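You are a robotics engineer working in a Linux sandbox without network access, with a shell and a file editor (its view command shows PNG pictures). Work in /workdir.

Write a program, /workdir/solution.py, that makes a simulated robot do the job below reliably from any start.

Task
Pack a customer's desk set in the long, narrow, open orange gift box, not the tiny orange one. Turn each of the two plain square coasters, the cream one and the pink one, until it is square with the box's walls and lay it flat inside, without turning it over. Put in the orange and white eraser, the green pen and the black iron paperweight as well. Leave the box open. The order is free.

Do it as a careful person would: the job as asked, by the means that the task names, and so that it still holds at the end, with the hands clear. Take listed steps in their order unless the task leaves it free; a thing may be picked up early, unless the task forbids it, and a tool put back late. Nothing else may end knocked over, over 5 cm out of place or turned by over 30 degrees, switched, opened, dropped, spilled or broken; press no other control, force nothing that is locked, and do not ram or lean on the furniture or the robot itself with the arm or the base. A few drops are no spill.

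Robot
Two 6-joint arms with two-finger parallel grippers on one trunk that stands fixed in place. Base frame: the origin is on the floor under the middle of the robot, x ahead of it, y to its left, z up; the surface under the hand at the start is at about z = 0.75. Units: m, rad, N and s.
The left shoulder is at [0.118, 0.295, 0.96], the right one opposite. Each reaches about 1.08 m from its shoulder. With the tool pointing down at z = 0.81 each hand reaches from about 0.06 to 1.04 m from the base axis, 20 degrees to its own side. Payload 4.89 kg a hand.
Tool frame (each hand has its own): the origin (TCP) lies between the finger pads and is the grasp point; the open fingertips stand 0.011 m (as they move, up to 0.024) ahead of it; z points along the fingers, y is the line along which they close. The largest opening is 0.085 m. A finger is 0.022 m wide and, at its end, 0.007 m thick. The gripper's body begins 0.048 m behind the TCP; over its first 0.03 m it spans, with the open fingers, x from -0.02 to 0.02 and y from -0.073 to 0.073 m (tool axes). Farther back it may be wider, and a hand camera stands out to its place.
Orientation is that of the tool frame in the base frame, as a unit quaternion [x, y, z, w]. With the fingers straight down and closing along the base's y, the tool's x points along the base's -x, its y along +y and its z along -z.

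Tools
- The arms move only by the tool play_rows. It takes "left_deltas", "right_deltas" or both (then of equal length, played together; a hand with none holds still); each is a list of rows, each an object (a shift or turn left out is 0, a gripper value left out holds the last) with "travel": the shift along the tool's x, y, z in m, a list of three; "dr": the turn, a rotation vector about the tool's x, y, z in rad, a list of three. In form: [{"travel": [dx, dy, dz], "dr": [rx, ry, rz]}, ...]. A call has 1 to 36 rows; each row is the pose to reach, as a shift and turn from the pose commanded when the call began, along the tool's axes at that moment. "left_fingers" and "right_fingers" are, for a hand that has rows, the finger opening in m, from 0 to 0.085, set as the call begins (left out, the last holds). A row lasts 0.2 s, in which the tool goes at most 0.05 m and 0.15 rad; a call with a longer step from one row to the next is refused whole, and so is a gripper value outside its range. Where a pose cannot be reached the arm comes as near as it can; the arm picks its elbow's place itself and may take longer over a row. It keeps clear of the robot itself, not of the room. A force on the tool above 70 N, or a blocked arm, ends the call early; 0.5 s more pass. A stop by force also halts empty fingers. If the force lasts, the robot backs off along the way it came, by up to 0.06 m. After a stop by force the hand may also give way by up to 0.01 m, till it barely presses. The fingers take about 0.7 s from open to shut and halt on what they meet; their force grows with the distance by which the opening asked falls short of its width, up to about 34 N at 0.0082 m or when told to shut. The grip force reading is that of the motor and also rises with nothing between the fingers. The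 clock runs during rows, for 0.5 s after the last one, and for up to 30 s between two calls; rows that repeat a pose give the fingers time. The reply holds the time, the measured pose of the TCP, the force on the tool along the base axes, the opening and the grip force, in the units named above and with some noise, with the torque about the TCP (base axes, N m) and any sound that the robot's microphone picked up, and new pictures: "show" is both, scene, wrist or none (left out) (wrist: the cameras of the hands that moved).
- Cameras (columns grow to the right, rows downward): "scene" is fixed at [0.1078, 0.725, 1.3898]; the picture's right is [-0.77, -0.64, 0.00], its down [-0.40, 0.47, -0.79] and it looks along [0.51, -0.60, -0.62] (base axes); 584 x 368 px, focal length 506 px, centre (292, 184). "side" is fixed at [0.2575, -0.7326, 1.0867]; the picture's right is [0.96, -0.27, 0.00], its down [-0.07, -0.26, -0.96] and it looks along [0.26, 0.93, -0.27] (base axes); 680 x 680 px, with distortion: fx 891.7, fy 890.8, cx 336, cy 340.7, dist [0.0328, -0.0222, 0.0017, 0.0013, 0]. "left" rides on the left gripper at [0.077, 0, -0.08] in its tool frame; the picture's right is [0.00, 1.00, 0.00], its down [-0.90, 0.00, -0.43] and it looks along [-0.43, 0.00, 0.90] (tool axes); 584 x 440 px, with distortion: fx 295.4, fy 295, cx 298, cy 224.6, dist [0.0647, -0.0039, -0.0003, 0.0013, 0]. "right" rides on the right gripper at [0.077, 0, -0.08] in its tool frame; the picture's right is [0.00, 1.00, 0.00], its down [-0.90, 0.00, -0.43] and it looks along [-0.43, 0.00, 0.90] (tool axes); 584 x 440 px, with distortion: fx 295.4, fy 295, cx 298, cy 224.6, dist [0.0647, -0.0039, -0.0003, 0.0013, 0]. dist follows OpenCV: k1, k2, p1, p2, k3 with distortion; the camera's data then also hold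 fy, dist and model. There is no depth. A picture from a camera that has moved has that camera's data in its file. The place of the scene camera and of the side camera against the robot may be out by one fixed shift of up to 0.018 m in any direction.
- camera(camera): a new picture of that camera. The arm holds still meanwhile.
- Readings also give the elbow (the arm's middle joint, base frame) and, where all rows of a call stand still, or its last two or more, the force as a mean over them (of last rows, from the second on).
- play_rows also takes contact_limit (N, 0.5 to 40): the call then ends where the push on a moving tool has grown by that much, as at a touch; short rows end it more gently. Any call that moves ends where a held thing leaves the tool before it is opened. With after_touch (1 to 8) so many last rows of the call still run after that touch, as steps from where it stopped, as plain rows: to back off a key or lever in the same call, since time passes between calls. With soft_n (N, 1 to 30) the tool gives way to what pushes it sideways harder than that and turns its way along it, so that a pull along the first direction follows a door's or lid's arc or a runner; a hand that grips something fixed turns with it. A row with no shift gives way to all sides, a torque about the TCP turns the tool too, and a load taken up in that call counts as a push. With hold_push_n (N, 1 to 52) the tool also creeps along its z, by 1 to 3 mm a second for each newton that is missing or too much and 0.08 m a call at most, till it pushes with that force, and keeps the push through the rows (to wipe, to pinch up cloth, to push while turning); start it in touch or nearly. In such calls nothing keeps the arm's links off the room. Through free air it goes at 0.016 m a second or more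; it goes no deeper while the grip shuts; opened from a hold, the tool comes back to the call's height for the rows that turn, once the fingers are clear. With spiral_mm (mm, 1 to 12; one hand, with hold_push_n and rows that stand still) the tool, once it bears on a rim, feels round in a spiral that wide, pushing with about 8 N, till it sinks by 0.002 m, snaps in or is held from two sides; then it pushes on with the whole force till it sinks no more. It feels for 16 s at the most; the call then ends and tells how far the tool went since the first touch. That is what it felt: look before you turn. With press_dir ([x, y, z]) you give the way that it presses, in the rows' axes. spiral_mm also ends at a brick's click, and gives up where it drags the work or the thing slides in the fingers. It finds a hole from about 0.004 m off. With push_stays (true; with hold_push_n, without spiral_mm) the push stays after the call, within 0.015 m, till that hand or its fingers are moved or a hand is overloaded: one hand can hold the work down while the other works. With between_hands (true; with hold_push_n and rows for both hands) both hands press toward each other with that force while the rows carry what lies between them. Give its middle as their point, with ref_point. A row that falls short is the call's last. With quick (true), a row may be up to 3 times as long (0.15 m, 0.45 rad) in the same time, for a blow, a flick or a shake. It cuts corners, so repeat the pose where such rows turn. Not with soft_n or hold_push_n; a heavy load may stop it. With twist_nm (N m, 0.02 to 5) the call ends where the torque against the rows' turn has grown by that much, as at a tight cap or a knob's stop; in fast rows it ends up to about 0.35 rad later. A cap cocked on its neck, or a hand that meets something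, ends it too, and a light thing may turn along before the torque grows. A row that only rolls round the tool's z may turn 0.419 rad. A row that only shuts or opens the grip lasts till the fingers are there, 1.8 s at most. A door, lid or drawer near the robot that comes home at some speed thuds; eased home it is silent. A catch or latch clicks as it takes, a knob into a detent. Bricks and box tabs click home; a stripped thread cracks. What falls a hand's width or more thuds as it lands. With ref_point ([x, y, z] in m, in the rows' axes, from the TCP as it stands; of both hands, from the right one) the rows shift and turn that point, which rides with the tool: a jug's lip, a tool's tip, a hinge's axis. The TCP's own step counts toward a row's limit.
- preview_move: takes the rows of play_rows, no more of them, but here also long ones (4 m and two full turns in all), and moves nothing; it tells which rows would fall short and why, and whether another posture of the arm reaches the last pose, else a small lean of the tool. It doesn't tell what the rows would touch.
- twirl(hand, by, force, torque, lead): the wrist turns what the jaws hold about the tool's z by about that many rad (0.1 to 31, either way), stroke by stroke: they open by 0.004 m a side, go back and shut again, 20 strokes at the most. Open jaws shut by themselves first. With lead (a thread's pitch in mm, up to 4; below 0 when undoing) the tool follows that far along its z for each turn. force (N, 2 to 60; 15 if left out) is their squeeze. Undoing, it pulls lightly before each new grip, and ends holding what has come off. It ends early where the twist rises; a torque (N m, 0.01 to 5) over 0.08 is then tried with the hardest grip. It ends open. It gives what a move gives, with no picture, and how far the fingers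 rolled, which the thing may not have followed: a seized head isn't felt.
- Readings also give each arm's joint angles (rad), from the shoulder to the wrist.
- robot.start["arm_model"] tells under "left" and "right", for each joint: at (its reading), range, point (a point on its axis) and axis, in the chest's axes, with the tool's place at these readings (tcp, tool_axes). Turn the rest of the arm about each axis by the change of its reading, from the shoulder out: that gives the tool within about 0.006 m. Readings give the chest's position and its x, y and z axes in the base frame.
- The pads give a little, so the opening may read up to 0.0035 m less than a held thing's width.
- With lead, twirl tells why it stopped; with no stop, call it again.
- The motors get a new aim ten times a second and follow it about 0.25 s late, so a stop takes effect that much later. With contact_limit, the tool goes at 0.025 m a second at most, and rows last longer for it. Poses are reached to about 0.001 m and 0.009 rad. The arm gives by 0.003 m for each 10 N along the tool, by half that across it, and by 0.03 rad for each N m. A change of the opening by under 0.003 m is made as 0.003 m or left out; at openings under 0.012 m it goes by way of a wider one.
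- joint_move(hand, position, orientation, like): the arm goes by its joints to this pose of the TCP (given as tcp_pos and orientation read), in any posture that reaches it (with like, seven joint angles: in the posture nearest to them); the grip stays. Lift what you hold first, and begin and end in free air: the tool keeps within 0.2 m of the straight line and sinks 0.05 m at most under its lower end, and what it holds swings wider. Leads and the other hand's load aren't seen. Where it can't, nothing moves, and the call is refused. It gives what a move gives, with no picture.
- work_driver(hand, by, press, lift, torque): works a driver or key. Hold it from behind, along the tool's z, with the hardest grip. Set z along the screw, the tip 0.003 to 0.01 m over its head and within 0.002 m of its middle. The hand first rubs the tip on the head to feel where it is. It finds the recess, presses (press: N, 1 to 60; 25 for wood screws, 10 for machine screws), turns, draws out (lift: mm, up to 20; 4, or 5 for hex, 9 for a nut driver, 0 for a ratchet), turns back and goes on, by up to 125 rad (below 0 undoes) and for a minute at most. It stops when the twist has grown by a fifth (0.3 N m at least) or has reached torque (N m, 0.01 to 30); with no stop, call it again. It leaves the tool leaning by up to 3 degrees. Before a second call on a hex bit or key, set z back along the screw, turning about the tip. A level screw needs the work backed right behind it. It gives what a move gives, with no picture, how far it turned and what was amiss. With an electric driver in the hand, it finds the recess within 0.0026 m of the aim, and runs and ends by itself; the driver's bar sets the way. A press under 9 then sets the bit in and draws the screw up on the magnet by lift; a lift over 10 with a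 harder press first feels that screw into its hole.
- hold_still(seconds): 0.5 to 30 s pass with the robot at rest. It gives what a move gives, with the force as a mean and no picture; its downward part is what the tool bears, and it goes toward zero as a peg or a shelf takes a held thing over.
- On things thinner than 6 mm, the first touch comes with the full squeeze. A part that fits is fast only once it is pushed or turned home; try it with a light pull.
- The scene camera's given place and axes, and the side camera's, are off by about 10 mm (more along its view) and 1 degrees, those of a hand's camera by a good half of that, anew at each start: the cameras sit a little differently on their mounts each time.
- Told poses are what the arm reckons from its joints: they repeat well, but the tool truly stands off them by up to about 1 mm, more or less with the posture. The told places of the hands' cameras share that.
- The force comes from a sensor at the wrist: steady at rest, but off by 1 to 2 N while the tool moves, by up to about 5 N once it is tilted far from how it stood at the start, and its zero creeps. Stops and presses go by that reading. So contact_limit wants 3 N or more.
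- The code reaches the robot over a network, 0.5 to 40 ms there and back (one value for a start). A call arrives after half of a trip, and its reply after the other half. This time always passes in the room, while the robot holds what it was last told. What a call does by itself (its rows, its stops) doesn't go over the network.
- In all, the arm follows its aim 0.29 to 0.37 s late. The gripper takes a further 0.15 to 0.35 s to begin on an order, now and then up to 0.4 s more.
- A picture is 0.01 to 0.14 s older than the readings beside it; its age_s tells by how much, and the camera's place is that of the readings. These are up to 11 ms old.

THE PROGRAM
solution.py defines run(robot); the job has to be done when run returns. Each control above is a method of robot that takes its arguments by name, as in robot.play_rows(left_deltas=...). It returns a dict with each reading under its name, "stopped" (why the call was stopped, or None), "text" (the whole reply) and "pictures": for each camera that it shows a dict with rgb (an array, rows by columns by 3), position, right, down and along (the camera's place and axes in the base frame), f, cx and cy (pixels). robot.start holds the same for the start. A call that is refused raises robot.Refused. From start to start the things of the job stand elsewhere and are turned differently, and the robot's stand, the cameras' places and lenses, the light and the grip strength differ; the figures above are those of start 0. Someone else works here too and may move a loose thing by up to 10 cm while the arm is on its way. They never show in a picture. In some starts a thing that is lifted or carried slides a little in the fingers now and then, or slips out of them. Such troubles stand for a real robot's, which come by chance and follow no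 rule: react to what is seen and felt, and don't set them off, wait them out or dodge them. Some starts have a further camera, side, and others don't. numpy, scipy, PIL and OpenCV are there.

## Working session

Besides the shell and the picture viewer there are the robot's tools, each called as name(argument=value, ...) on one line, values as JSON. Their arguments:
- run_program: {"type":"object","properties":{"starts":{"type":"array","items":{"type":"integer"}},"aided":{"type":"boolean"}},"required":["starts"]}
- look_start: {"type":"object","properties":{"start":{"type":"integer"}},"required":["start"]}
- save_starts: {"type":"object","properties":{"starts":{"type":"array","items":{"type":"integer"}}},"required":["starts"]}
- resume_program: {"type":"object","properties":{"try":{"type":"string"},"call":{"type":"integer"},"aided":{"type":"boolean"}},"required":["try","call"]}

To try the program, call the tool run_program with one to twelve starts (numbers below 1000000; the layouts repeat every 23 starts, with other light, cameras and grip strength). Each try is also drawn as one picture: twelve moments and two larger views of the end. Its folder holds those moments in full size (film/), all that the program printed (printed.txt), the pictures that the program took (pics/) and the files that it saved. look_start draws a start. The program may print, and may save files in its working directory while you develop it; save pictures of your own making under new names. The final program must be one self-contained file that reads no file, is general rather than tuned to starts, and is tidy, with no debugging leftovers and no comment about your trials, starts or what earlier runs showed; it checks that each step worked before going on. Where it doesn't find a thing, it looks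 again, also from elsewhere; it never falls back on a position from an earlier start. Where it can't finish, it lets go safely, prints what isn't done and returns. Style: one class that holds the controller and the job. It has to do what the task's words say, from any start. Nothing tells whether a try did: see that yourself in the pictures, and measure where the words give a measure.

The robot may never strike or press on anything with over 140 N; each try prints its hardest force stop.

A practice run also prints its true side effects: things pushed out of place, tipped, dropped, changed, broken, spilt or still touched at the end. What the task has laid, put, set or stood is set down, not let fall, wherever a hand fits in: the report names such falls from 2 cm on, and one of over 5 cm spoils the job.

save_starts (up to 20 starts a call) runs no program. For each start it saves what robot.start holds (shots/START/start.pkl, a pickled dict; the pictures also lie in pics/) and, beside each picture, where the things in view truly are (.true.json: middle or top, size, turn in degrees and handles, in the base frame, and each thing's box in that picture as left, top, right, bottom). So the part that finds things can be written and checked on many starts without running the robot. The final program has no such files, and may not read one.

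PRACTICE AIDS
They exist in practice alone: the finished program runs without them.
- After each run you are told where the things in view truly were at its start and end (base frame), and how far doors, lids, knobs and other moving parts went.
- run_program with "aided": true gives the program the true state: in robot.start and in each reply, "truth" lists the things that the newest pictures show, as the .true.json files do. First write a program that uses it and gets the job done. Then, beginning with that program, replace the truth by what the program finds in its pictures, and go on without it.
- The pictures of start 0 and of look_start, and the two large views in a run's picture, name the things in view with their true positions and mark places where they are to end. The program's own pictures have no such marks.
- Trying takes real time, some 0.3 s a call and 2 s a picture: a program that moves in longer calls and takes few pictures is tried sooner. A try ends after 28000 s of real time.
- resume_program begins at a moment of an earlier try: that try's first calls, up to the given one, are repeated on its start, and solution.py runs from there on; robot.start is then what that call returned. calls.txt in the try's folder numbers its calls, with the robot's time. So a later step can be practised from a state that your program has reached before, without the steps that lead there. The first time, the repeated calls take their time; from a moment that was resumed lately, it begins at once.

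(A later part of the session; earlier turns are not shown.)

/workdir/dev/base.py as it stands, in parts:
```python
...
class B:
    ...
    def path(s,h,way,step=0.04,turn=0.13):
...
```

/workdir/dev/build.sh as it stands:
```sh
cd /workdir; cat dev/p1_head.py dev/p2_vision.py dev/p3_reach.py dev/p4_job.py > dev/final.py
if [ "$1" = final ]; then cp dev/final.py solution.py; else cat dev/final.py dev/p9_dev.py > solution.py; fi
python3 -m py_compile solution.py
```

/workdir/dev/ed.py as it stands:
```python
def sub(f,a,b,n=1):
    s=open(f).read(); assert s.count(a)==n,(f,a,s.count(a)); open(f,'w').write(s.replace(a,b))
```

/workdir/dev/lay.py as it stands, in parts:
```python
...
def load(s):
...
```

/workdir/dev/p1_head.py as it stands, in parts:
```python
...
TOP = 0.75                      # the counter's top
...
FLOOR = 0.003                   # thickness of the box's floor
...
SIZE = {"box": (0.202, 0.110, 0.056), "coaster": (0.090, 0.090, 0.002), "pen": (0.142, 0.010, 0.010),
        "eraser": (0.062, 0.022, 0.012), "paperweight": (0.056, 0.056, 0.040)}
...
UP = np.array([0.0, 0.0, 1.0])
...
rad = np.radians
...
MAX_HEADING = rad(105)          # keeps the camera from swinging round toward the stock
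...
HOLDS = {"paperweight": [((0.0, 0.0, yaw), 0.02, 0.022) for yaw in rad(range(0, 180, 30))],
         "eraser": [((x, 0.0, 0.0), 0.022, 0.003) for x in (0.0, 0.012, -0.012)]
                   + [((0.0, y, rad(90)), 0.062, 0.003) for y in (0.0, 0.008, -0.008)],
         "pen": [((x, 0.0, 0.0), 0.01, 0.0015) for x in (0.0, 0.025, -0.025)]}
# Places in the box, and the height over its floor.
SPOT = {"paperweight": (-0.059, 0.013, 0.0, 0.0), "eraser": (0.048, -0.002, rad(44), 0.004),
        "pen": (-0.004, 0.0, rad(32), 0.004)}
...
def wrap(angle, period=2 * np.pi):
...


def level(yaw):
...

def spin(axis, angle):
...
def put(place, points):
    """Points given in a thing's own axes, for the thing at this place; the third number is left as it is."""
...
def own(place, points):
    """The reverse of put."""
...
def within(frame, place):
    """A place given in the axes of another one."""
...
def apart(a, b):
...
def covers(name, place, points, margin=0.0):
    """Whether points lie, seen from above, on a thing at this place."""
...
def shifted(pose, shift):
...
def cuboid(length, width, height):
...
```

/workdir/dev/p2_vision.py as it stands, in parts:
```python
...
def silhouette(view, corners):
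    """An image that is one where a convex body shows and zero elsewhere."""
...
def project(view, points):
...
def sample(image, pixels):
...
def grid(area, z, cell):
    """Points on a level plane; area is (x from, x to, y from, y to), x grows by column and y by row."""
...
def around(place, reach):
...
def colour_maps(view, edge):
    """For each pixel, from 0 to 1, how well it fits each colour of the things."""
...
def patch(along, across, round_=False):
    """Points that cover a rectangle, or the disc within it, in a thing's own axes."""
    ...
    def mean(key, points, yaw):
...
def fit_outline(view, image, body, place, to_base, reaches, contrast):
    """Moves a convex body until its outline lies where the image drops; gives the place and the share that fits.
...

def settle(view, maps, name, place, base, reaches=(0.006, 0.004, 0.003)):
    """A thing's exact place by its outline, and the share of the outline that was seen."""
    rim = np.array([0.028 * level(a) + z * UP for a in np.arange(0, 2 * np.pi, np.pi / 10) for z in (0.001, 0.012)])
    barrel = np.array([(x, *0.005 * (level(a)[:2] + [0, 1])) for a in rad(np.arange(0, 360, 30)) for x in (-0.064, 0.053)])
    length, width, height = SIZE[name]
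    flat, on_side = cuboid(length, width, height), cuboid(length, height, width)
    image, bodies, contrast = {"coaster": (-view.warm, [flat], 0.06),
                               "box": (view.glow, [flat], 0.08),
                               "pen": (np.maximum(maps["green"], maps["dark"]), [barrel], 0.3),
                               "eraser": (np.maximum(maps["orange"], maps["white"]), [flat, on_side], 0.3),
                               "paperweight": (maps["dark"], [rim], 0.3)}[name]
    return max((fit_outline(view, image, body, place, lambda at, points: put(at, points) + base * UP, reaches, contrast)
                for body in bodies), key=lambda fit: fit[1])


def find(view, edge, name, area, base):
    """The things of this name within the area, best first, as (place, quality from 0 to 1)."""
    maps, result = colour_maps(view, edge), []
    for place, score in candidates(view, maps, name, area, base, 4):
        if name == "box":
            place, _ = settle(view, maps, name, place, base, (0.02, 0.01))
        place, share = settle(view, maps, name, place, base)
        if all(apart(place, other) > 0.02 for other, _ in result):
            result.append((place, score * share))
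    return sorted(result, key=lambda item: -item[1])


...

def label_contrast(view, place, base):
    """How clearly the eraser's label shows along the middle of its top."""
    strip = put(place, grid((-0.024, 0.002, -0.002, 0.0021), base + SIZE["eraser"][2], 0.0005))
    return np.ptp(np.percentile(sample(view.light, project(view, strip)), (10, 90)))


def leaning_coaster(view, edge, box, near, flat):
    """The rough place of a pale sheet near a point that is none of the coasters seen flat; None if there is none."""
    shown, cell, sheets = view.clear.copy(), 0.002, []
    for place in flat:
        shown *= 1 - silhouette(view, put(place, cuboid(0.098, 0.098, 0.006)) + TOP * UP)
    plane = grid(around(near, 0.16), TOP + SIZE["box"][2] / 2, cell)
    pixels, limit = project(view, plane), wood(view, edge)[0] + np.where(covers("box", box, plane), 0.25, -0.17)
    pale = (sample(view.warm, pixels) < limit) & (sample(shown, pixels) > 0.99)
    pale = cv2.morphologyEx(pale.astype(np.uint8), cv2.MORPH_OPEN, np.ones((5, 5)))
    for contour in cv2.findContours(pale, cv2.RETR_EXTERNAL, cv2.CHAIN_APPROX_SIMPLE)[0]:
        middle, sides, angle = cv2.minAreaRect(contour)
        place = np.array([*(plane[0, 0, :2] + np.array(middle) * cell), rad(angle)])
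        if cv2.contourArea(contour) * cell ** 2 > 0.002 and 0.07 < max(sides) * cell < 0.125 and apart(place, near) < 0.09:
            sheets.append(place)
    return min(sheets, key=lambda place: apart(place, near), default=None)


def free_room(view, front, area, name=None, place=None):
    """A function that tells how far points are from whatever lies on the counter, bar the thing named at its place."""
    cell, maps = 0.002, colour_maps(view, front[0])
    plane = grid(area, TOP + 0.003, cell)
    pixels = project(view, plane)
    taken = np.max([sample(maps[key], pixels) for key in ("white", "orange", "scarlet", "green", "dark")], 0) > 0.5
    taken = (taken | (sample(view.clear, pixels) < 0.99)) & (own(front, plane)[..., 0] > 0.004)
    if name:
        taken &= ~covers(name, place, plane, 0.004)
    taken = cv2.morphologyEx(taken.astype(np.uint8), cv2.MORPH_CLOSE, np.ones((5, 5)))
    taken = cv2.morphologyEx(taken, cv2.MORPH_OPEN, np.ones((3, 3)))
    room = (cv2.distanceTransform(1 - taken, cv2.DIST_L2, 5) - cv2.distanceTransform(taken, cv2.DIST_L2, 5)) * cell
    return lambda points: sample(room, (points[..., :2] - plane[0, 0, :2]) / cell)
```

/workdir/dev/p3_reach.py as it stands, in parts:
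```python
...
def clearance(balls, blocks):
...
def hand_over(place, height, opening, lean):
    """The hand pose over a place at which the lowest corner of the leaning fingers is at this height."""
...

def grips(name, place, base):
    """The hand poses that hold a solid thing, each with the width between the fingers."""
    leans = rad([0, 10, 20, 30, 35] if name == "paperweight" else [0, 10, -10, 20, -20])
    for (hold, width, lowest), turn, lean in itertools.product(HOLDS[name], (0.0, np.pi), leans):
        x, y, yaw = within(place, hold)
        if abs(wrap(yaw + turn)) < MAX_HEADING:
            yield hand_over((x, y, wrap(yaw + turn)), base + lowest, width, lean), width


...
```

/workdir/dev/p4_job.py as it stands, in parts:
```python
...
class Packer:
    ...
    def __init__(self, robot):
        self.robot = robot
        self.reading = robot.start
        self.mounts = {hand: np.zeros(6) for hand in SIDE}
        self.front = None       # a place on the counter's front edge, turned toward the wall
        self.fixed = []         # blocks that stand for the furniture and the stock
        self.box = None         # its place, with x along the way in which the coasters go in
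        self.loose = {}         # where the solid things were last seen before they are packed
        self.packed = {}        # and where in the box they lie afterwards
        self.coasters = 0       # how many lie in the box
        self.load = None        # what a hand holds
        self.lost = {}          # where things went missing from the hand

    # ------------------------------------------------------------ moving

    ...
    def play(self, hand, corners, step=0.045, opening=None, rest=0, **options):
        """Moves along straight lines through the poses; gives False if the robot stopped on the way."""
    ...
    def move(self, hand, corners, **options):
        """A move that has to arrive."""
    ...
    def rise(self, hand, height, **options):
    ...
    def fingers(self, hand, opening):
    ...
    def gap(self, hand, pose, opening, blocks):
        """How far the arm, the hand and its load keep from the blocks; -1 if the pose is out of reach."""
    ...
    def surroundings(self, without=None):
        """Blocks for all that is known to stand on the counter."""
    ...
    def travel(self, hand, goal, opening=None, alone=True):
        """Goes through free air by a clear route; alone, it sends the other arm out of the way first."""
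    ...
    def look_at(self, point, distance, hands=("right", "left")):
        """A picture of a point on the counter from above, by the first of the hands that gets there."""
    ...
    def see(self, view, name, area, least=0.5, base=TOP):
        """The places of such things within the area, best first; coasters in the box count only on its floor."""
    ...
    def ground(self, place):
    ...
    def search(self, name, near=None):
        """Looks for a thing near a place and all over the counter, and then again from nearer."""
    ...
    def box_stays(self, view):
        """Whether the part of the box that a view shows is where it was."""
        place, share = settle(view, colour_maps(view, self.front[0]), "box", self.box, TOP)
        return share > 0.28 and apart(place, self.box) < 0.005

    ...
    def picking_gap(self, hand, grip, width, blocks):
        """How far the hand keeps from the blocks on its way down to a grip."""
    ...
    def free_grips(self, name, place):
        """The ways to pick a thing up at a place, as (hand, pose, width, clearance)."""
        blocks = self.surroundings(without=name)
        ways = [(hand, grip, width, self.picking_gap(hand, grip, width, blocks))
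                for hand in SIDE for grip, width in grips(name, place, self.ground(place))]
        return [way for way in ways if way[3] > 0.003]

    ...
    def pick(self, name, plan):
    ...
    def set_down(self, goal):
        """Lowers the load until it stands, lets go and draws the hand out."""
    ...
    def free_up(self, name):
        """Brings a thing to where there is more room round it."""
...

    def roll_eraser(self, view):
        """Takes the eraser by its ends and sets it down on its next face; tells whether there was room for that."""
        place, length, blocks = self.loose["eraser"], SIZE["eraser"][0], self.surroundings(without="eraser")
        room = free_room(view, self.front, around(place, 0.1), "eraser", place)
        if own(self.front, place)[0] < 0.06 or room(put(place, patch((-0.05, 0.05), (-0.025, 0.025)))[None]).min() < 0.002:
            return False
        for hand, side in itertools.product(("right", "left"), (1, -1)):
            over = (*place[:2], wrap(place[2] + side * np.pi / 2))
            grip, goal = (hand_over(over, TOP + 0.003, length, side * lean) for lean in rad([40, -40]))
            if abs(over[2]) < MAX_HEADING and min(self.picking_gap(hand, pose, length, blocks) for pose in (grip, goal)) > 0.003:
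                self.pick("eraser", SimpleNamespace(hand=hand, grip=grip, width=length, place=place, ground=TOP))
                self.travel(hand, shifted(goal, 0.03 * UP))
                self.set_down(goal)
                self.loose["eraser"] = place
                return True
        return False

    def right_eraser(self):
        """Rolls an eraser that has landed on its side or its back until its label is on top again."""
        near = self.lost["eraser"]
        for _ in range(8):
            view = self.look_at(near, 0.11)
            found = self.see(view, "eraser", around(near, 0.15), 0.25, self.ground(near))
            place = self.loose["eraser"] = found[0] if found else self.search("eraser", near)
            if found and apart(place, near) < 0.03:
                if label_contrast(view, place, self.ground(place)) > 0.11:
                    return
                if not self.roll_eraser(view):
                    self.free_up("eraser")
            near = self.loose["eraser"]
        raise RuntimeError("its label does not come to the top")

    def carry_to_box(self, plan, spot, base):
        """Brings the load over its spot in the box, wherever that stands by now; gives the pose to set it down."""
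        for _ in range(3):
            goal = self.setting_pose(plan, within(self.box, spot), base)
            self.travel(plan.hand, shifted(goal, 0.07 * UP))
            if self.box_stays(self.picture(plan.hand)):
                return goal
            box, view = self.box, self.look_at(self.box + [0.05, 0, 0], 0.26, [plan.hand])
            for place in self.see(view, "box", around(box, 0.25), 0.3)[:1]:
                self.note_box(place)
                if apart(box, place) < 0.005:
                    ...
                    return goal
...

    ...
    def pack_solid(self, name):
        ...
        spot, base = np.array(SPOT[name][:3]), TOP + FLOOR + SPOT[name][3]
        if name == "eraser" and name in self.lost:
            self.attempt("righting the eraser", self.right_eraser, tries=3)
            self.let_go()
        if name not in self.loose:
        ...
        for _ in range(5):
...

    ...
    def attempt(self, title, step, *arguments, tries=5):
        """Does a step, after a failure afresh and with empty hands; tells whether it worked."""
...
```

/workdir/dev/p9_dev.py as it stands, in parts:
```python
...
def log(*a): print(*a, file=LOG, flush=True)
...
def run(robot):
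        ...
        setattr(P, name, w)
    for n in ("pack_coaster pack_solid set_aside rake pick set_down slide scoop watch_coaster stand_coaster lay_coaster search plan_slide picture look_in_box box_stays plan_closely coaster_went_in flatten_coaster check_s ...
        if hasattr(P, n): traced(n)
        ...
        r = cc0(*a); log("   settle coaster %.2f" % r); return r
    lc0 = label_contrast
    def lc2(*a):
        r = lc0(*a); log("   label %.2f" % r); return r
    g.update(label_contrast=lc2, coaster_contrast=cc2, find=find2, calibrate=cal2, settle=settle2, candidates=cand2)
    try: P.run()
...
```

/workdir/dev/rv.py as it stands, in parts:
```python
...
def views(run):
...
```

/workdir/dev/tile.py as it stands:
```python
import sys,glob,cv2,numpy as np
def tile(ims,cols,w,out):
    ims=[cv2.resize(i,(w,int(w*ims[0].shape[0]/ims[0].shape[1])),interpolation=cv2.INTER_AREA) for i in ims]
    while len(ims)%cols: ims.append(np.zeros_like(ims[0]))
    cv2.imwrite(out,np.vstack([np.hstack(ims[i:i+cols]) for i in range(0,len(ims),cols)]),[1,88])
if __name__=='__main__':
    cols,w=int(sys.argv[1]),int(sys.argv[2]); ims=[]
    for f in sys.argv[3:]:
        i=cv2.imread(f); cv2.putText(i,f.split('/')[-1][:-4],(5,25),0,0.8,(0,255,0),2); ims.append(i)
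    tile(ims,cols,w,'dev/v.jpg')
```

View /workdir/dev/v.jpg

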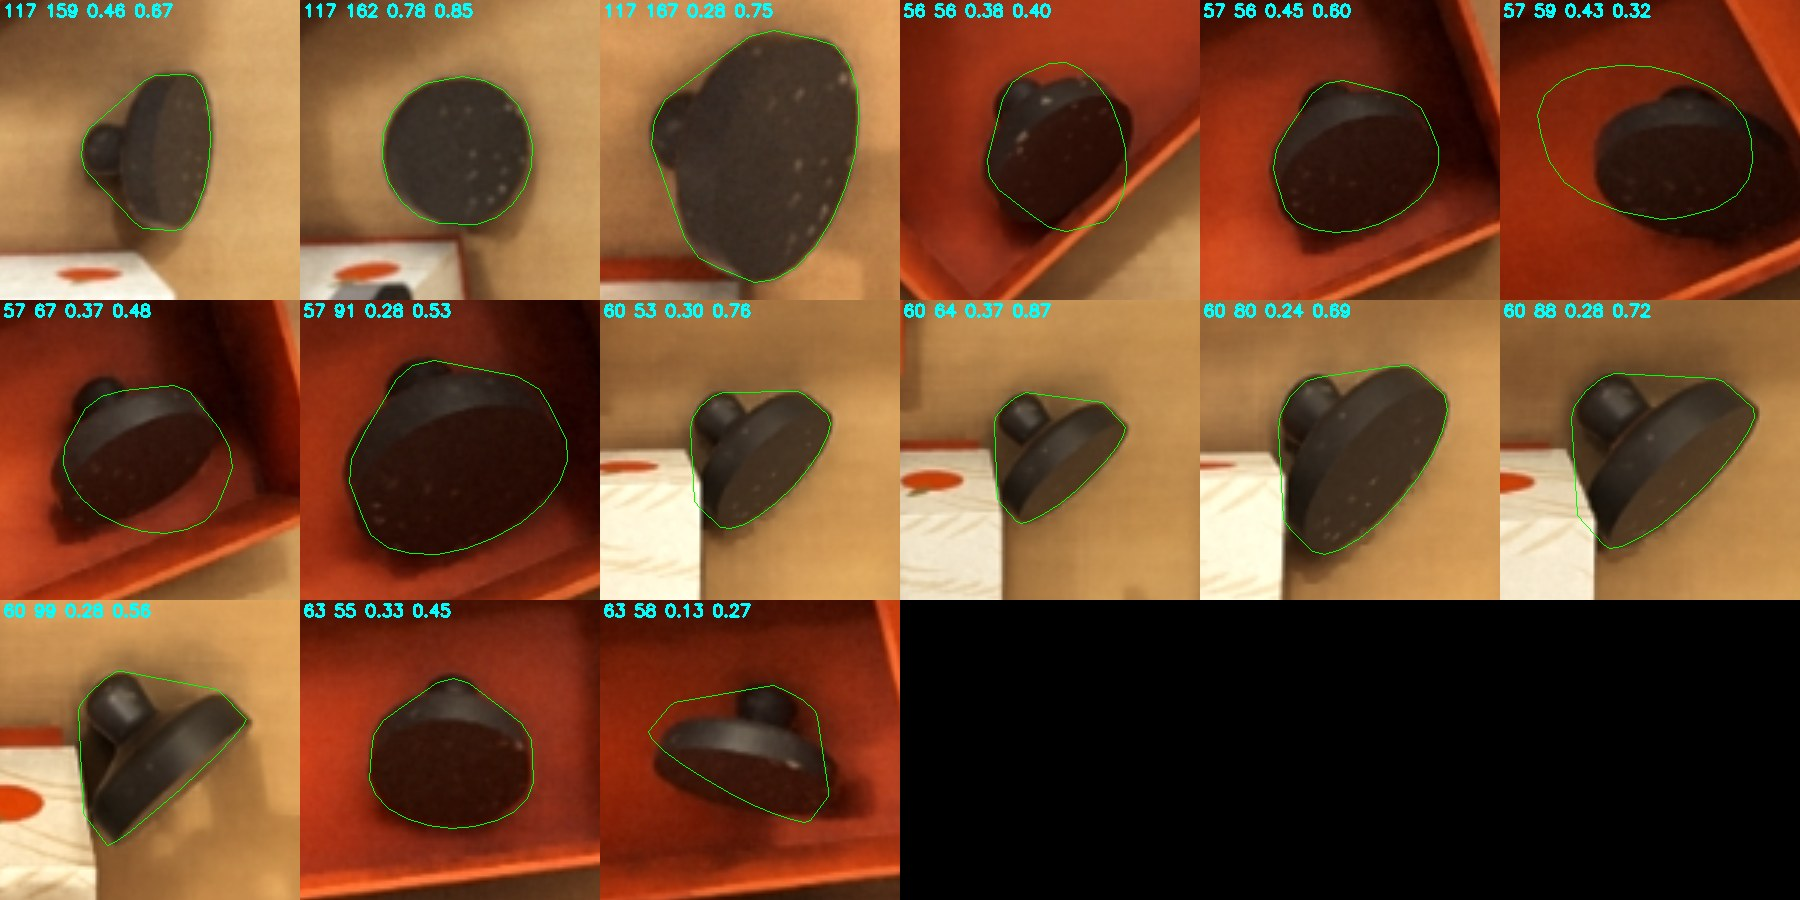

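```bash
cd /workdir/dev; python3 - <<'E'
from ed import sub
sub('p1_head.py','''# Places in the box, and the height over its floor.
''','''# The holds by which things that have toppled are rolled back.
ROLL_HOLD = {"paperweight": ((0.0, 0.0, 0.0), 0.056, 0.012), "eraser": ((0.0, 0.0, rad(-90)), 0.062, 0.003)}
# Places in the box, and the height over its floor.
''')
s=open('p2_vision.py').read()
a=s.index('def settle('); b=s.index('def find(')
s=s[:a]+'''def postures(name):
    """The convex bodies as which a thing may lie, the right way up first, each with a turn from which to fit it."""
    length, width, height = SIZE[name]
    circle = np.array([level(angle) for angle in rad(range(0, 360, 18))])
    if name == "pen":
        return [(np.vstack([0.005 * (circle[:, [2, 0, 1]] + UP) + [x, 0, 0] for x in (-0.064, 0.053)]), 0.0)]
    if name == "paperweight":
        rim, knob = np.vstack([0.028 * circle + z * UP for z in (0.001, 0.012)]), 0.0095 * circle[::2] + 0.036 * UP
        toppled = (np.vstack([rim, knob]) - 0.006 * UP) @ spin((0, 1, 0), rad(127)).T + 0.0244 * UP
        return [(rim, 0.0)] + [(toppled, turn) for turn in rad(range(0, 360, 30))]
    return [(cuboid(length, width, height), 0.0)] + [(cuboid(length, height, width), 0.0)] * (name == "eraser")


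def settle(view, maps, name, place, base, reaches=(0.006, 0.004, 0.003)):
    """A thing's exact place by its outline, the share of the outline that was seen, and whether it has toppled."""
    image, contrast = {"coaster": (-view.warm, 0.06), "box": (view.glow, 0.08), "paperweight": (maps["dark"], 0.3),
                       "pen": (np.maximum(maps["green"], maps["dark"]), 0.3),
                       "eraser": (np.maximum(maps["orange"], maps["white"]), 0.3)}[name]
    fits = [fit_outline(view, image, body, place + turn * UP, lambda at, points: put(at, points) + base * UP, reaches, contrast)
            for body, turn in postures(name)]
    best = max(range(len(fits)), key=lambda index: fits[index][1] - 0.05 * (index > 0))
    return *fits[best], best > 0


'''+s[b:]
a=s.index('def label_contrast('); b=s.index('def leaning_coaster(')
s=s[:a]+'''def right_way_up(view, edge, name, place, base):
    """Whether the paperweight stands on its foot, or the eraser shows the dark print along the middle of its top."""
    if name == "paperweight":
        return not settle(view, colour_maps(view, edge), name, place, base)[2]
    strips = [put(place, grid((-0.024, 0.002, y - 0.002, y + 0.0021), base + SIZE[name][2], 0.0005)) for y in (0, 0.007, -0.007)]
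    middle, *sides = (sample(view.light - view.red, project(view, strip)) for strip in strips)
    return np.ptp(np.percentile(middle, (10, 90))) > 0.15 and np.median(sides) - middle.mean() > 0.05


'''+s[b:]
open('p2_vision.py','w').write(s)
sub('p2_vision.py','''            place, _ = settle(view, maps, name, place, base, (0.02, 0.01))
        place, share = settle(view, maps, name, place, base)
''','''            place = settle(view, maps, name, place, base, (0.02, 0.01))[0]
        place, share, _ = settle(view, maps, name, place, base)
''')
sub('p2_vision.py','''        taken &= ~covers(name, place, plane, 0.004)
''','''        body = put(place, cuboid(*(SIZE[name] * np.array([1, 1, 1.3]) + [0.008, 0.008, 0]))) + TOP * UP
        taken &= sample(silhouette(view, body), pixels) < 0.5
''')
sub('p3_reach.py','''def grips(name, place, base):
    """The hand poses that hold a solid thing, each with the width between the fingers."""
    leans = rad([0, 10, 20, 30, 35] if name == "paperweight" else [0, 10, -10, 20, -20])
    for (hold, width, lowest), turn, lean in itertools.product(HOLDS[name], (0.0, np.pi), leans):
''','''def grips(name, place, base, toppled):
    """The hand poses that hold a solid thing, each with the width between the fingers."""
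    holds = [ROLL_HOLD[name]] if toppled and name == "paperweight" else HOLDS[name]
    leans = rad([0, 10, 20, 30, 35] if name == "paperweight" else [0, 10, -10, 20, -20])
    for (hold, width, lowest), turn, lean in itertools.product(holds, (0.0, np.pi), leans):
''')
f='p4_job.py'
sub(f,'''        self.lost = {}          # where things went missing from the hand
''','''        self.lost = {}          # where things went missing from the hand
        self.toppled = set()    # those of them that do not lie the right way up
''')
sub(f,'place, share = settle(view, colour_maps(view, self.front[0]), "box", self.box, TOP)','place, share, _ = settle(view, colour_maps(view, self.front[0]), "box", self.box, TOP)')
sub(f,'grips(name, place, self.ground(place))]','grips(name, place, self.ground(place), name in self.toppled)]')
s=open(f).read()
a=s.index('    def roll_eraser('); b=s.index('    def carry_to_box(')
s=s[:a]+'''    def roll(self, name, view):
        """Takes a toppled thing and sets it down most of a quarter turn on; tells whether there was room for that."""
        place, (hold, width, lowest), blocks = self.loose[name], ROLL_HOLD[name], self.surroundings(without=name)
        room, across = free_room(view, self.front, around(place, 0.1), name, place), within(place, hold)
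        swept = put(across, patch((-0.025, 0.025), (-width / 2 - 0.019, width / 2 + 0.019)))
        if own(self.front, place)[0] < 0.06 or room(swept[None]).min() < 0.002:
            return False
        for hand, (turn, lean) in itertools.product(("right", "left"), rad([(0, 40), (180, -40)])):
            over = (*across[:2], wrap(across[2] + turn))
            grip, goal = (hand_over(over, TOP + lowest, width, side * lean) for side in (-1, 1))
            if abs(over[2]) < MAX_HEADING and min(self.picking_gap(hand, pose, width, blocks) for pose in (grip, goal)) > 0.003:
                self.pick(name, SimpleNamespace(hand=hand, grip=grip, width=width, place=place, ground=TOP))
                self.travel(hand, shifted(goal, 0.03 * UP))
                self.set_down(goal)
                self.loose[name] = place
                return True
        return False

    def set_right(self, name):
        """Finds a thing that may have fallen, and rolls it until it lies the right way up again."""
        near = self.lost[name]
        for _ in range(8):
            view = self.look_at(near, 0.11)
            found = self.see(view, name, around(near, 0.15), 0.25, self.ground(near))
            place = self.loose[name] = found[0] if found else self.search(name, near)
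            if found and apart(place, near) < 0.03:
                if right_way_up(view, self.front[0], name, place, self.ground(place)):
                    self.toppled.discard(name)
                    return
                self.toppled.add(name)
                if not self.roll(name, view):
                    self.free_up(name)
            near = self.loose[name]
        raise RuntimeError("it does not come the right way up")

'''+s[b:]
open(f,'w').write(s)
sub(f,'''        if name == "eraser" and name in self.lost:
            self.attempt("righting the eraser", self.right_eraser, tries=3)
''','''        if name in ROLL_HOLD and name in self.lost:
            self.attempt(f"righting the {name}", self.set_right, name, tries=3)
''')
sub('p9_dev.py','roll_eraser right_eraser','roll set_right')
sub('p9_dev.py','''    lc0 = label_contrast
''','''    lc0 = right_way_up
''')
sub('p9_dev.py','log("   label %.2f" % r)','log("   right_way_up", a[2], r)')
sub('p9_dev.py','g.update(label_contrast=lc2','g.update(right_way_up=lc2')
E
sh build.sh; cat > t20.py <<'E'
from rv import *
import time
R=pickle.load(open('lab.pkl','rb')); bad=0
for r in R:
    if r[0][:3] in('028','029') : continue
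    v=views(r[0])[r[1]].make(); t=v.d['truth']['eraser']; base=TOP+FLOOR*r[-1]
    c=find(v,v.front[0],'eraser',around(t['centre'],0.04),base)
    if not c: print('none',r[:3]); continue
    ok=right_way_up(v,v.front[0],'eraser',c[0][0],base)
    if ok!=(r[2]<30): print('WRONG',r)
print(len(R))
for run,n in (('030_start117',137),('030_start117',159),('030_start117',167),('018_start60',88),('030_start119',172),('030_start122',153)):
    v=views(run)[n].make(); t=v.d['truth']['iron paperweight']; t0=time.time()
    c=find(v,v.front[0],'paperweight',around(t['centre'],0.15),TOP); t1=time.time()-t0
    print(run,n,t['tilt'],c,'%.2fs'%t1,right_way_up(v,v.front[0],'paperweight',c[0][0],TOP))
E
python3 t20.py; grep -n "^15[5-9]\|^16[0-2]\|^ *15[0-9]" ../runs/030_start117/calls.txt | cut -c1-140; sed -n '/#150 /,/#160 /p' ../runs/030_start117/log.txt | cut -c1-200
```

```text
WRONG ('018_start59', 42, 0, np.float64(0.21), np.float64(5.307217121124268), np.float64(4.571094226837158), np.float64(0.7405745923519135), np.float32(-1.0846332), 0.0, np.False_)
77
030_start117 137 0 [(array([0.7395, 0.1882, 0.0137]), np.float64(0.9079418778419495))] 0.05s True
030_start117 159 127 [(array([ 0.6457, -0.1163,  4.7465]), np.float64(0.510870771748679))] 0.05s False
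030_start117 167 127 [(array([ 0.6449, -0.1136,  4.7658]), np.float64(0.6481024324893951))] 0.05s False
018_start60 88 127 [(array([ 0.6896, -0.1962,  3.9826]), np.float64(0.442719750934177)), (array([ 0.6751, -0.3312,  2.2586]), np.float64(0.12800190183851454))] 0.09s False
030_start119 172 0 [(array([0.627 , 0.0548, 0.0367]), np.float64(0.7974245309829713))] 0.05s True
030_start122 153 0 [(array([ 0.5205, -0.336 ,  0.0312]), np.float64(0.4830073247785154))] 0.05s True
150:150 268.7 s play_rows
151:151 270.3 s play_rows
152:152 271.8 s play_rows
153:153 273.4 s play_rows
154:154 277.9 s play_rows
155:155 282.7 s play_rows
156:156 284.5 s play_rows
157:157 288.2 s play_rows
158:158 289.2 s play_rows
159:159 289.2 s camera
160:160 291.9 s play_rows
161:161 293.8 s play_rows
162:162 293.8 s camera
  #150 move<lower l 4 t269 {'contact_limit': 5} [0.736  0.188  0.8066] [ 1. 10.  0.] F [-0.1, 0.7, -0.6] w 0.0381 g 0.0  
  #151 lower<pick l 5 t270 {'contact_limit': 3} [0.735  0.1886 0.7977] [ 1. 10. -0.] F [0.0, 0.6, -0.6] w 0.0381 g 0.0  
  #152 move<fingers l 1 t272 {'left_fingers': 0.0} [0.7349 0.1886 0.7977] [ 1. 10. -0.] F [0.1, 0.8, -0.6] w 0.0192 g 31.1  
  #153 move<pick l 5 t273  [0.7261 0.1882 0.8476] [ 1. 10.  0.] F [0.1, 0.9, -4.1] w 0.0192 g 31.1  
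  #154 move<travel l 20 t278  [ 0.6078 -0.2062  0.8999] [-72.  10.   0.] F [0.3, 1.1, -0.8] w 0.0 g 24.5 stopped in row 20 (left hand): the held thing left the tool; the commanded pose is now the meas
!! pack_solid RuntimeError('the paperweight is gone from the fingers')
> pack_solid paperweight
> search paperweight [ 0.6088 -0.2097  0.8722]
  #155 move<travel l 20 t283  [0.4507 0.4351 1.1008] [-18.   3.   0.] F [-0.2, -0.1, -0.6] w 0.0 g 24.4  
  #156 move<travel l 5 t284  [0.4009 0.6505 1.1001] [-0. -0. -0.] F [-0.3, -0.2, -0.2] w 0.0 g 24.3  
  #157 move<travel r 15 t288 {'right_fingers': 0.085} [ 0.6538 -0.2105  1.0055] [ -0. -10.  -0.] F [-0.9, -1.2, 0.3] w 0.0848 g 0.0  
> picture right
  #158 move<picture r 2 t289  [ 0.6538 -0.2102  1.0054] [ -0. -10.  -0.] F [-1.0, -1.4, 0.4] w 0.0848 g 0.1  
  #159 camera right box[0.56, -0.232, 0.778] y-56 t0 cream[0.533, -0.19, 0.756] y-56 t0 pink[0.535, -0.193, 0.754] y34 t0 paperweight[0.645, -0.126, 0.766] y-6 t127
   find paperweight [ 0.6459 -0.1145 -0.0024] q0.36 err(0.9 11.5 -0.0)
  #160 move<travel r 6 t292 {'right_fingers': 0.085} [ 0.6074 -0.0007  1.0064] [  0. -10.   0.] F [-1.1, -1.5, -0.1] w 0.0848 g 0.1  
```

```bash
cd /workdir; grep -c "def set_right" dev/p4_job.py; grep "find box" runs/030_start117/log.txt | head -3 | cut -c1-100; sh dev/res2.sh 030_start117 0.560,-0.232,-56 "" paperweight 0.6088,-0.2097; python3 -m py_compile solution.py && grep -n "_resume" solution.py
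```

```text
1
   find box [ 0.5623 -0.2312  2.1537] q0.94 err(-0.7 -1.2 0.4) [ 0.5809 -0.2594  2.1545] q0.27 err(1
   find box [ 0.5629 -0.2311  2.154 ] q0.93 err(-0.1 -1.1 0.4) [ 0.591  -0.2739  2.1543] q0.26 err(2
   find box [ 0.5634 -0.23    2.1592] q0.39 err(0.4 -0.0 0.7) [ 0.4903 -0.1185  2.1453] q0.17 err(-7
1307:def _resume(self):
1315:Packer.run = lambda s: _resume(s)
```

resume_program(try="030_start117", call=154, aided=true)

```text
start 117: the program ran to its end; ended at 621 s after 266 calls; force stops 0; side effects: paperweight tipped; paperweight was dropped, not set down; iron paperweight was let fall 10 cm into its place; picture: runs/031_start117/film.png
truly, at the start (base frame, m): cream pulp coaster middle [0.628, 0.042, 0.751], turned 178.0 degrees; small persimmon gift box top [0.563, -0.23, 0.753], turned -57.0 degrees; pink pulp coaster middle [0.528, 0.063, 0.751], turned -86.0 degrees; pen middle [0.531, 0.167, 0.755], turned 174.0 degrees; eraser middle [0.622, 0.248, 0.756], turned -173.0 degrees; iron paperweight middle [0.74, 0.188, 0.77], turned -26.0 degrees; small persimmon gift box middle [0.563, -0.23, 0.778], turned -57.0 degrees; orange trinket box lid middle [0.758, -0.223, 0.857], turned -88.0 degrees; grass greeting card pack middle [0.635, 0.36, 0.753], turned -91.0 degrees; large persimmon gift box lid middle [0.79, -0.255, 0.794], turned -89.0 degrees; orange trinket box middle [0.832, -0.22, 0.841], turned -88.0 degrees; scroll letter envelope pack middle [0.927, 0.255, 1.162], turned -90.0 degrees; lozenge letter envelope pack middle [0.927, 0.267, 0.967], turned -90.0 degrees; large persimmon gift box middle [0.79, -0.255, 0.784], turned -89.0 degrees; scroll letter envelope pack middle [0.927, 0.428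, 0.967], turned -90.0 degrees; vine greeting card pack middle [0.75, 0.42, 0.753], turned -88.0 degrees
truly, at the end (base frame, m): cream pulp coaster middle [0.533, -0.19, 0.756], turned -56.0 degrees; small persimmon gift box top [0.56, -0.232, 0.753], turned -56.0 degrees; pink pulp coaster middle [0.535, -0.193, 0.754], turned 34.0 degrees; pen middle [0.562, -0.235, 0.761], turned 156.0 degrees; eraser middle [0.535, -0.192, 0.763], turned 168.0 degrees; iron paperweight middle [0.645, -0.126, 0.766], turned -6.0 degrees; small black vine gift box lid middle [0.558, -0.69, 0.787], turned -92.0 degrees; black trinket box lid middle [0.687, -0.682, 0.861], turned -89.0 degrees; small black vine gift box middle [0.558, -0.69, 0.778], turned -92.0 degrees; wave greeting card pack middle [0.532, 0.61, 0.753], turned -90.0 degrees; blossom greeting card pack middle [0.632, 0.65, 0.753], turned -87.0 degrees; fern greeting card pack middle [0.53, 0.85, 0.753], turned -90.0 degrees; small persimmon gift box lid middle [0.65, -0.48, 0.772], turned 0.0 degrees; large black vine gift box lid middle [0.725, -0.71, 0.795], turned -89.0 degrees
truly, parts that move: twelfth counter door turns from 0 (shut) to 100 (open) degrees: 0 at the start, 0 to 0 on the way, 0 at the end
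righting the paperweight: no hand gets at the paperweight
righting the paperweight: no hand gets at the paperweight
righting the paperweight: no hand gets at the paperweight
paperweight: no hand gets at the paperweight
righting the paperweight: no hand gets at the paperweight
righting the paperweight: no hand gets at the paperweight
righting the paperweight: no hand gets at the paperweight
paperweight: no hand gets at the paperweight
righting the paperweight: no hand gets at the paperweight
righting the paperweight: no hand gets at the paperweight
righting the paperweight: no hand gets at the paperweight
paperweight: no hand gets at the paperweight
righting the paperweight: no hand gets at the paperweight
righting the paperweight: no hand gets at the paperweight
righting the paperweight: no hand gets at the paperweight
paperweight: no hand gets at the paperweight
righting the paperweight: no hand gets at the paperweight
righting the paperweight: no hand gets at the paperweight
righting the paperweight: no hand gets at the paperweight
paperweight: no hand gets at the paperweight
righting the paperweight: no hand gets at the paperweight
righting the paperweight: no hand gets at the paperweight
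righting the paperweight: no hand gets at the paperweight
paperweight: no hand gets at the paperweight
righting the paperweight: no hand gets at the paperweight
righting the paperweight: no hand gets at the paperweight
righting the paperweight: no hand gets at the paperweight
paperweight: no hand gets at the paperweight
righting the paperweight: no hand gets at the paperweight
righting the paperweight: no hand gets at the paperweight
righting the paperweight: no hand gets at the paperweight
paperweight: no hand gets at the paperweight
Not packed: paperweight
```

```bash
cd /workdir; head -40 runs/031_start117/log.txt | cut -c1-220; ls runs/031_start117/pics | head -8; python3 - <<'E'
import glob,sys; sys.path.insert(0,'dev')
from tile import tile
import cv2
F=sorted(glob.glob('runs/031_start117/pics/*right.png'))[:4]
tile([cv2.imread(f) for f in F],2,584,'dev/v.jpg')
E
```

```text
> pack_solid paperweight
> set_right paperweight
  #1 move<travel l 20 t283  [0.4508 0.4353 1.1   ] [-18.   3.   0.] F [-0.3, -0.2, -0.6] w 0.0 g 24.5  
  #2 move<travel l 5 t284  [0.3995 0.6501 1.1   ] [ 0.  0. -0.] F [-0.1, -0.5, -0.6] w 0.0 g 24.2  
  #3 move<travel r 18 t288 {'right_fingers': 0.085} [ 0.6277 -0.2099  0.8579] [  0. -10.   0.] F [-1.1, -1.4, 0.6] w 0.0848 g 0.1  
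> picture right
  #4 move<picture r 2 t290  [ 0.6279 -0.2098  0.8574] [  0. -10.   0.] F [-1.2, -1.3, 0.7] w 0.0848 g 0.0  
  #5 camera right box[0.56, -0.232, 0.778] y-56 t0 cream[0.533, -0.19, 0.756] y-56 t0 pink[0.535, -0.193, 0.754] y34 t0 pen[0.531, 0.167, 0.755] y174 t0 eraser[0.622, 0.248, 0.756] y-173 t0 paperweight[0.645, -0.126, 0.7
   find paperweight
> search paperweight [ 0.6088 -0.2097  0.    ]
  #6 move<travel r 5 t291 {'right_fingers': 0.085} [ 0.6532 -0.2091  1.0069] [ -0. -10.  -0.] F [-1.5, -1.5, 0.1] w 0.0848 g 0.1  
> picture right
  #7 move<picture r 2 t292  [ 0.6531 -0.209   1.0065] [ -0. -10.  -0.] F [-1.4, -1.4, 0.2] w 0.0848 g 0.1  
  #8 camera right
   find paperweight [ 0.6454 -0.1161  4.7538] q0.52 err(0.4 9.9 0.0)
< search [ 0.6454 -0.1161  4.7538]
  #9 move<travel r 7 t294 {'right_fingers': 0.085} [ 0.6366 -0.1158  0.8596] [-0.  5.  0.] F [0.6, -0.2, 0.8] w 0.0848 g 0.0  
> picture right
  #10 move<picture r 2 t296  [ 0.6367 -0.1158  0.8598] [-0.  5.  0.] F [0.6, 0.0, 0.8] w 0.0848 g 0.2  
  #11 camera right
   find paperweight [ 0.6455 -0.115   4.78  ] q0.70 err(0.5 11.0 0.0) [ 0.6661 -0.2466  3.179 ] q0.20 err(21.1 -120.6 0.0)
   right_way_up paperweight False
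> roll paperweight
< roll False
> rake paperweight
!! rake RuntimeError('no hand gets at the paperweight')
!! set_right RuntimeError('no hand gets at the paperweight')
> set_right paperweight
  #12 move<travel r 4 t298 {'right_fingers': 0.085} [ 0.6276 -0.2098  0.8585] [ -0. -10.   0.] F [-0.9, -1.2, 0.4] w 0.0848 g 0.1  
> picture right
  #13 move<picture r 2 t299  [ 0.6273 -0.21    0.8587] [ -0. -10.  -0.] F [-0.7, -1.3, 0.5] w 0.0848 g 0.0  
  #14 camera right
   find paperweight
> search paperweight [ 0.6088 -0.2097  0.    ]
  #15 move<travel r 5 t301 {'right_fingers': 0.085} [ 0.6544 -0.2091  1.0057] [ -0. -10.  -0.] F [-1.2, -1.7, -0.1] w 0.0848 g 0.1  
> picture right
  #16 move<picture r 2 t302  [ 0.6543 -0.2092  1.0055] [ -0. -10.  -0.] F [-1.0, -1.8, 0.2] w 0.0848 g 0.1  
  #17 camera right
   find paperweight [ 0.6456 -0.1162  4.7492] q0.52 err(0.6 9.8 -0.0)
< search [ 0.6456 -0.1162  4.7492]
192_right.json
192_right.png
195_right.json
195_right.png
198_right.json
198_right.png
201_right.json
201_right.png
```

View /workdir/dev/v.jpg

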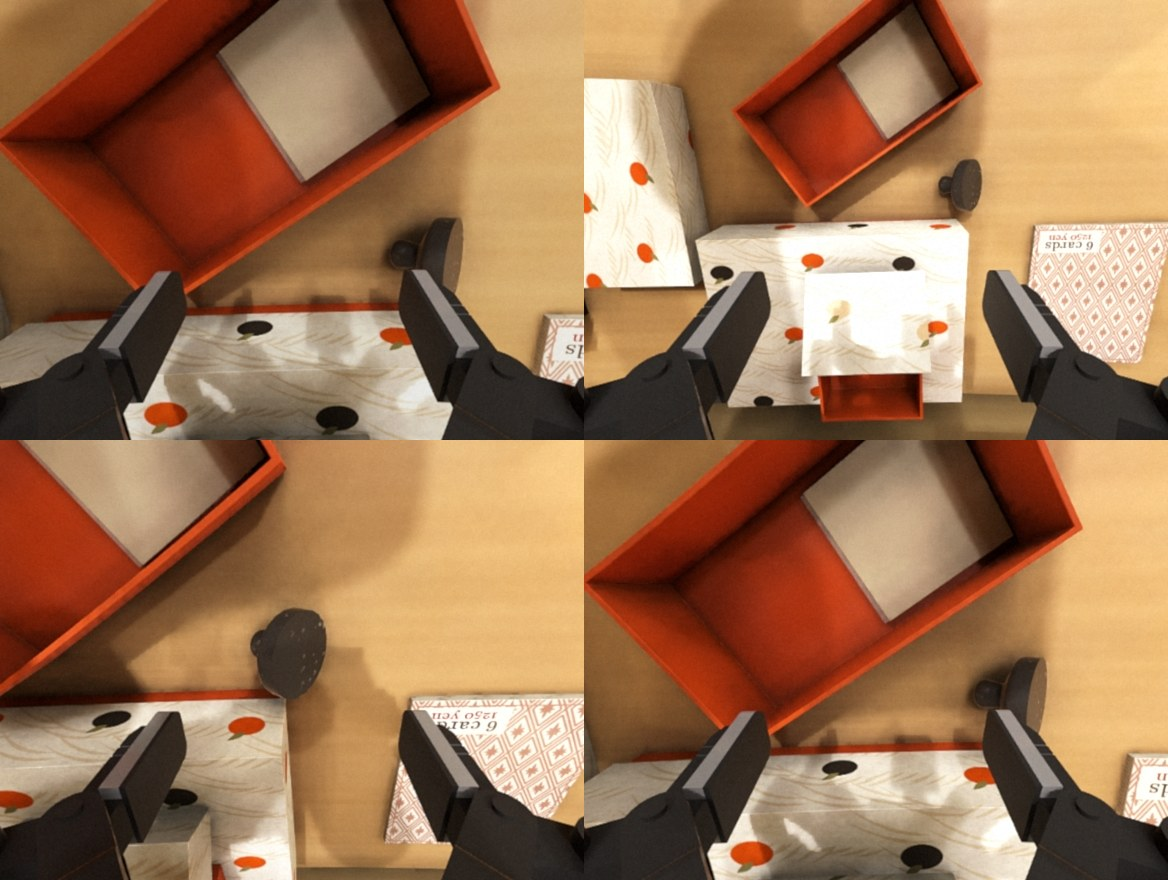

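```bash
cd /workdir/dev; python3 - <<'E'
from ed import sub
sub('p1_head.py','''# The holds by which things that have toppled are rolled back.
ROLL_HOLD = {"paperweight": ((0.0, 0.0, 0.0), 0.056, 0.012), "eraser": ((0.0, 0.0, rad(-90)), 0.062, 0.003)}
''','''# A toppled paperweight rests on its rim and its knob, with x toward the knob.  It is held across its disc, and stands
# up again when fingertips take its upper edge through these points (x, z).
TOPPLED_HOLD = ((0.0, 0.0, 0.0), 0.056, 0.012)
RAISING = ((0.042, 0.037), (0.033, 0.037), (0.016, 0.046), (0.0, 0.05), (-0.026, 0.051), (-0.036, 0.06))
''')
sub('p3_reach.py','[ROLL_HOLD[name]] if toppled and name == "paperweight"','[TOPPLED_HOLD] if toppled and name == "paperweight"')
f='p4_job.py'
s=open(f).read()
a=s.index('    def roll(self'); b=s.index('    def set_right(')
s=s[:a]+'''    def roll_eraser(self, view):
        """Takes the eraser by its ends and sets it down on its next face; tells whether there was room for that."""
        place, length, blocks = self.loose["eraser"], SIZE["eraser"][0], self.surroundings(without="eraser")
        room = free_room(view, self.front, around(place, 0.1), "eraser", place)
        if own(self.front, place)[0] < 0.06 or room(put(place, patch((-0.05, 0.05), (-0.025, 0.025)))[None]).min() < 0.002:
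            return False
        for hand, side in itertools.product(("right", "left"), (1, -1)):
            over = (*place[:2], wrap(place[2] + side * np.pi / 2))
            grip, goal = (hand_over(over, TOP + 0.003, length, side * lean) for lean in rad([40, -40]))
            if abs(over[2]) < MAX_HEADING and min(self.picking_gap(hand, pose, length, blocks) for pose in (grip, goal)) > 0.003:
                self.pick("eraser", SimpleNamespace(hand=hand, grip=grip, width=length, place=place, ground=TOP))
                self.travel(hand, shifted(goal, 0.03 * UP))
                self.set_down(goal)
                self.loose["eraser"] = place
                return True
        return False

    def raise_paperweight(self):
        """Eases the toppled paperweight back onto its foot; tells whether there was room for that."""
        place, blocks = self.loose["paperweight"], self.surroundings(without="paperweight")
        base, landing = self.ground(place), put(place, (-0.052, 0.0, TOP + 0.03))
        cramped = clearance(np.array([[*landing, 0.026]]), blocks) < 0
        if own(self.front, landing)[0] < 0.04 or (cramped and self.free_grips("paperweight", place)):
            return False
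        for lean, turn, hand in itertools.product(rad([0, 20]), (0.0, np.pi / 2), ("right", "left")):
            heading = wrap(place[2] + turn, np.pi)
            way = [hand_over((*put(place, (x, 0.0, 0.0))[:2], heading), base + z, 0.004, lean) for x, z in RAISING]
            if min(self.gap(hand, pose, 0.004, blocks) for pose in way) > 0.002:
                self.travel(hand, shifted(way[0], 0.06 * UP), opening=0.004)
                self.move(hand, way[:1], step=0.01, contact_limit=5)
                self.play(hand, way[1:], step=0.004, contact_limit=6)
                self.rise(hand, 0.05)
                self.loose["paperweight"] = landing
                return True
        return False

'''+s[b:]
open(f,'w').write(s)
sub(f,'''"""Finds a thing that may have fallen, and rolls it until it lies the right way up again."""
        near = self.lost[name]
        for _ in range(8):
            view = self.look_at(near, 0.11)
''','''"""Finds a thing that may have fallen, and turns it until it lies the right way up again."""
        for _ in range(8):
            near = self.lost[name]
            view = self.look_at(near, 0.11)
''')
sub(f,'''            place = self.loose[name] = found[0] if found else self.search(name, near)
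''','''            place = self.loose[name] = self.lost[name] = found[0] if found else self.search(name, near)
''')
sub(f,'''                if not self.roll(name, view):
                    self.free_up(name)
            near = self.loose[name]
''','''                if not (self.roll_eraser(view) if name == "eraser" else self.raise_paperweight()):
                    self.free_up(name)
                self.lost[name] = self.loose[name]
''')
sub(f,'''        if name in ROLL_HOLD and name in self.lost:
            self.attempt(f"righting the {name}", self.set_right, name, tries=3)
''','''        if name != "pen" and name in self.lost:
            self.attempt(f"righting the {name}", self.set_right, name, tries=2)
''')
sub('p9_dev.py','roll set_right','roll_eraser raise_paperweight set_right')
E
cd ..; sh dev/res2.sh 030_start117 0.560,-0.232,-56 "" paperweight 0.6088,-0.2097; python3 -m py_compile solution.py
```

```text
(no output)
```

resume_program(try="030_start117", call=154, aided=true)

```text
start 117: the program ran to its end; ended at 3862 s after 1777 calls; force stops 0; side effects: paperweight tipped; paperweight on the floor; paperweight was dropped, not set down; picture: runs/032_start117/film.png
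truly, at the start (base frame, m): cream pulp coaster middle [0.628, 0.042, 0.751], turned 178.0 degrees; small persimmon gift box top [0.563, -0.23, 0.753], turned -57.0 degrees; pink pulp coaster middle [0.528, 0.063, 0.751], turned -86.0 degrees; pen middle [0.531, 0.167, 0.755], turned 174.0 degrees; eraser middle [0.622, 0.248, 0.756], turned -173.0 degrees; iron paperweight middle [0.74, 0.188, 0.77], turned -26.0 degrees; small persimmon gift box middle [0.563, -0.23, 0.778], turned -57.0 degrees; orange trinket box lid middle [0.758, -0.223, 0.857], turned -88.0 degrees; grass greeting card pack middle [0.635, 0.36, 0.753], turned -91.0 degrees; large persimmon gift box lid middle [0.79, -0.255, 0.794], turned -89.0 degrees; orange trinket box middle [0.832, -0.22, 0.841], turned -88.0 degrees; scroll letter envelope pack middle [0.927, 0.255, 1.162], turned -90.0 degrees; lozenge letter envelope pack middle [0.927, 0.267, 0.967], turned -90.0 degrees; large persimmon gift box middle [0.79, -0.255, 0.784], turned -89.0 degrees; scroll letter envelope pack middle [0.927, 0.428, 0.967], turned -90.0 degrees; vine greeting card pack middle [0.75, 0.42, 0.753], turned -88.0 degrees
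truly, at the end (base frame, m): cream pulp coaster middle [0.534, -0.188, 0.756], turned -56.0 degrees; small persimmon gift box top [0.562, -0.229, 0.753], turned -56.0 degrees; pink pulp coaster middle [0.537, -0.19, 0.754], turned 33.0 degrees; pen middle [0.564, -0.232, 0.761], turned 156.0 degrees; eraser middle [0.534, -0.191, 0.763], turned 168.0 degrees; iron paperweight middle [-0.285, 0.575, 0.016], turned 141.0 degrees; small black vine gift box lid middle [0.558, -0.69, 0.787], turned -92.0 degrees; black trinket box lid middle [0.687, -0.682, 0.861], turned -89.0 degrees; small black vine gift box middle [0.558, -0.69, 0.778], turned -92.0 degrees; wave greeting card pack middle [0.532, 0.61, 0.753], turned -90.0 degrees; blossom greeting card pack middle [0.632, 0.65, 0.753], turned -87.0 degrees; fern greeting card pack middle [0.53, 0.85, 0.753], turned -90.0 degrees; small persimmon gift box lid middle [0.65, -0.48, 0.772], turned 0.0 degrees; large black vine gift box lid middle [0.725, -0.71, 0.795], turned -89.0 degrees
truly, parts that move: twelfth counter door turns from 0 (shut) to 100 (open) degrees: 0 at the start, 0 to 0 on the way, 0 at the end
righting the paperweight: no paperweight is to be seen
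righting the paperweight: no paperweight is to be seen
paperweight: no paperweight is to be seen
righting the paperweight: no paperweight is to be seen
righting the paperweight: no paperweight is to be seen
paperweight: no paperweight is to be seen
righting the paperweight: no paperweight is to be seen
righting the paperweight: no paperweight is to be seen
paperweight: no paperweight is to be seen
righting the paperweight: no paperweight is to be seen
righting the paperweight: no paperweight is to be seen
paperweight: no paperweight is to be seen
righting the paperweight: no paperweight is to be seen
righting the paperweight: no paperweight is to be seen
paperweight: no paperweight is to be seen
righting the paperweight: no paperweight is to be seen
righting the paperweight: no paperweight is to be seen
paperweight: no paperweight is to be seen
righting the paperweight: no paperweight is to be seen
righting the paperweight: no paperweight is to be seen
paperweight: no paperweight is to be seen
righting the paperweight: no paperweight is to be seen
righting the paperweight: no paperweight is to be seen
paperweight: no paperweight is to be seen
Not packed: paperweight
```

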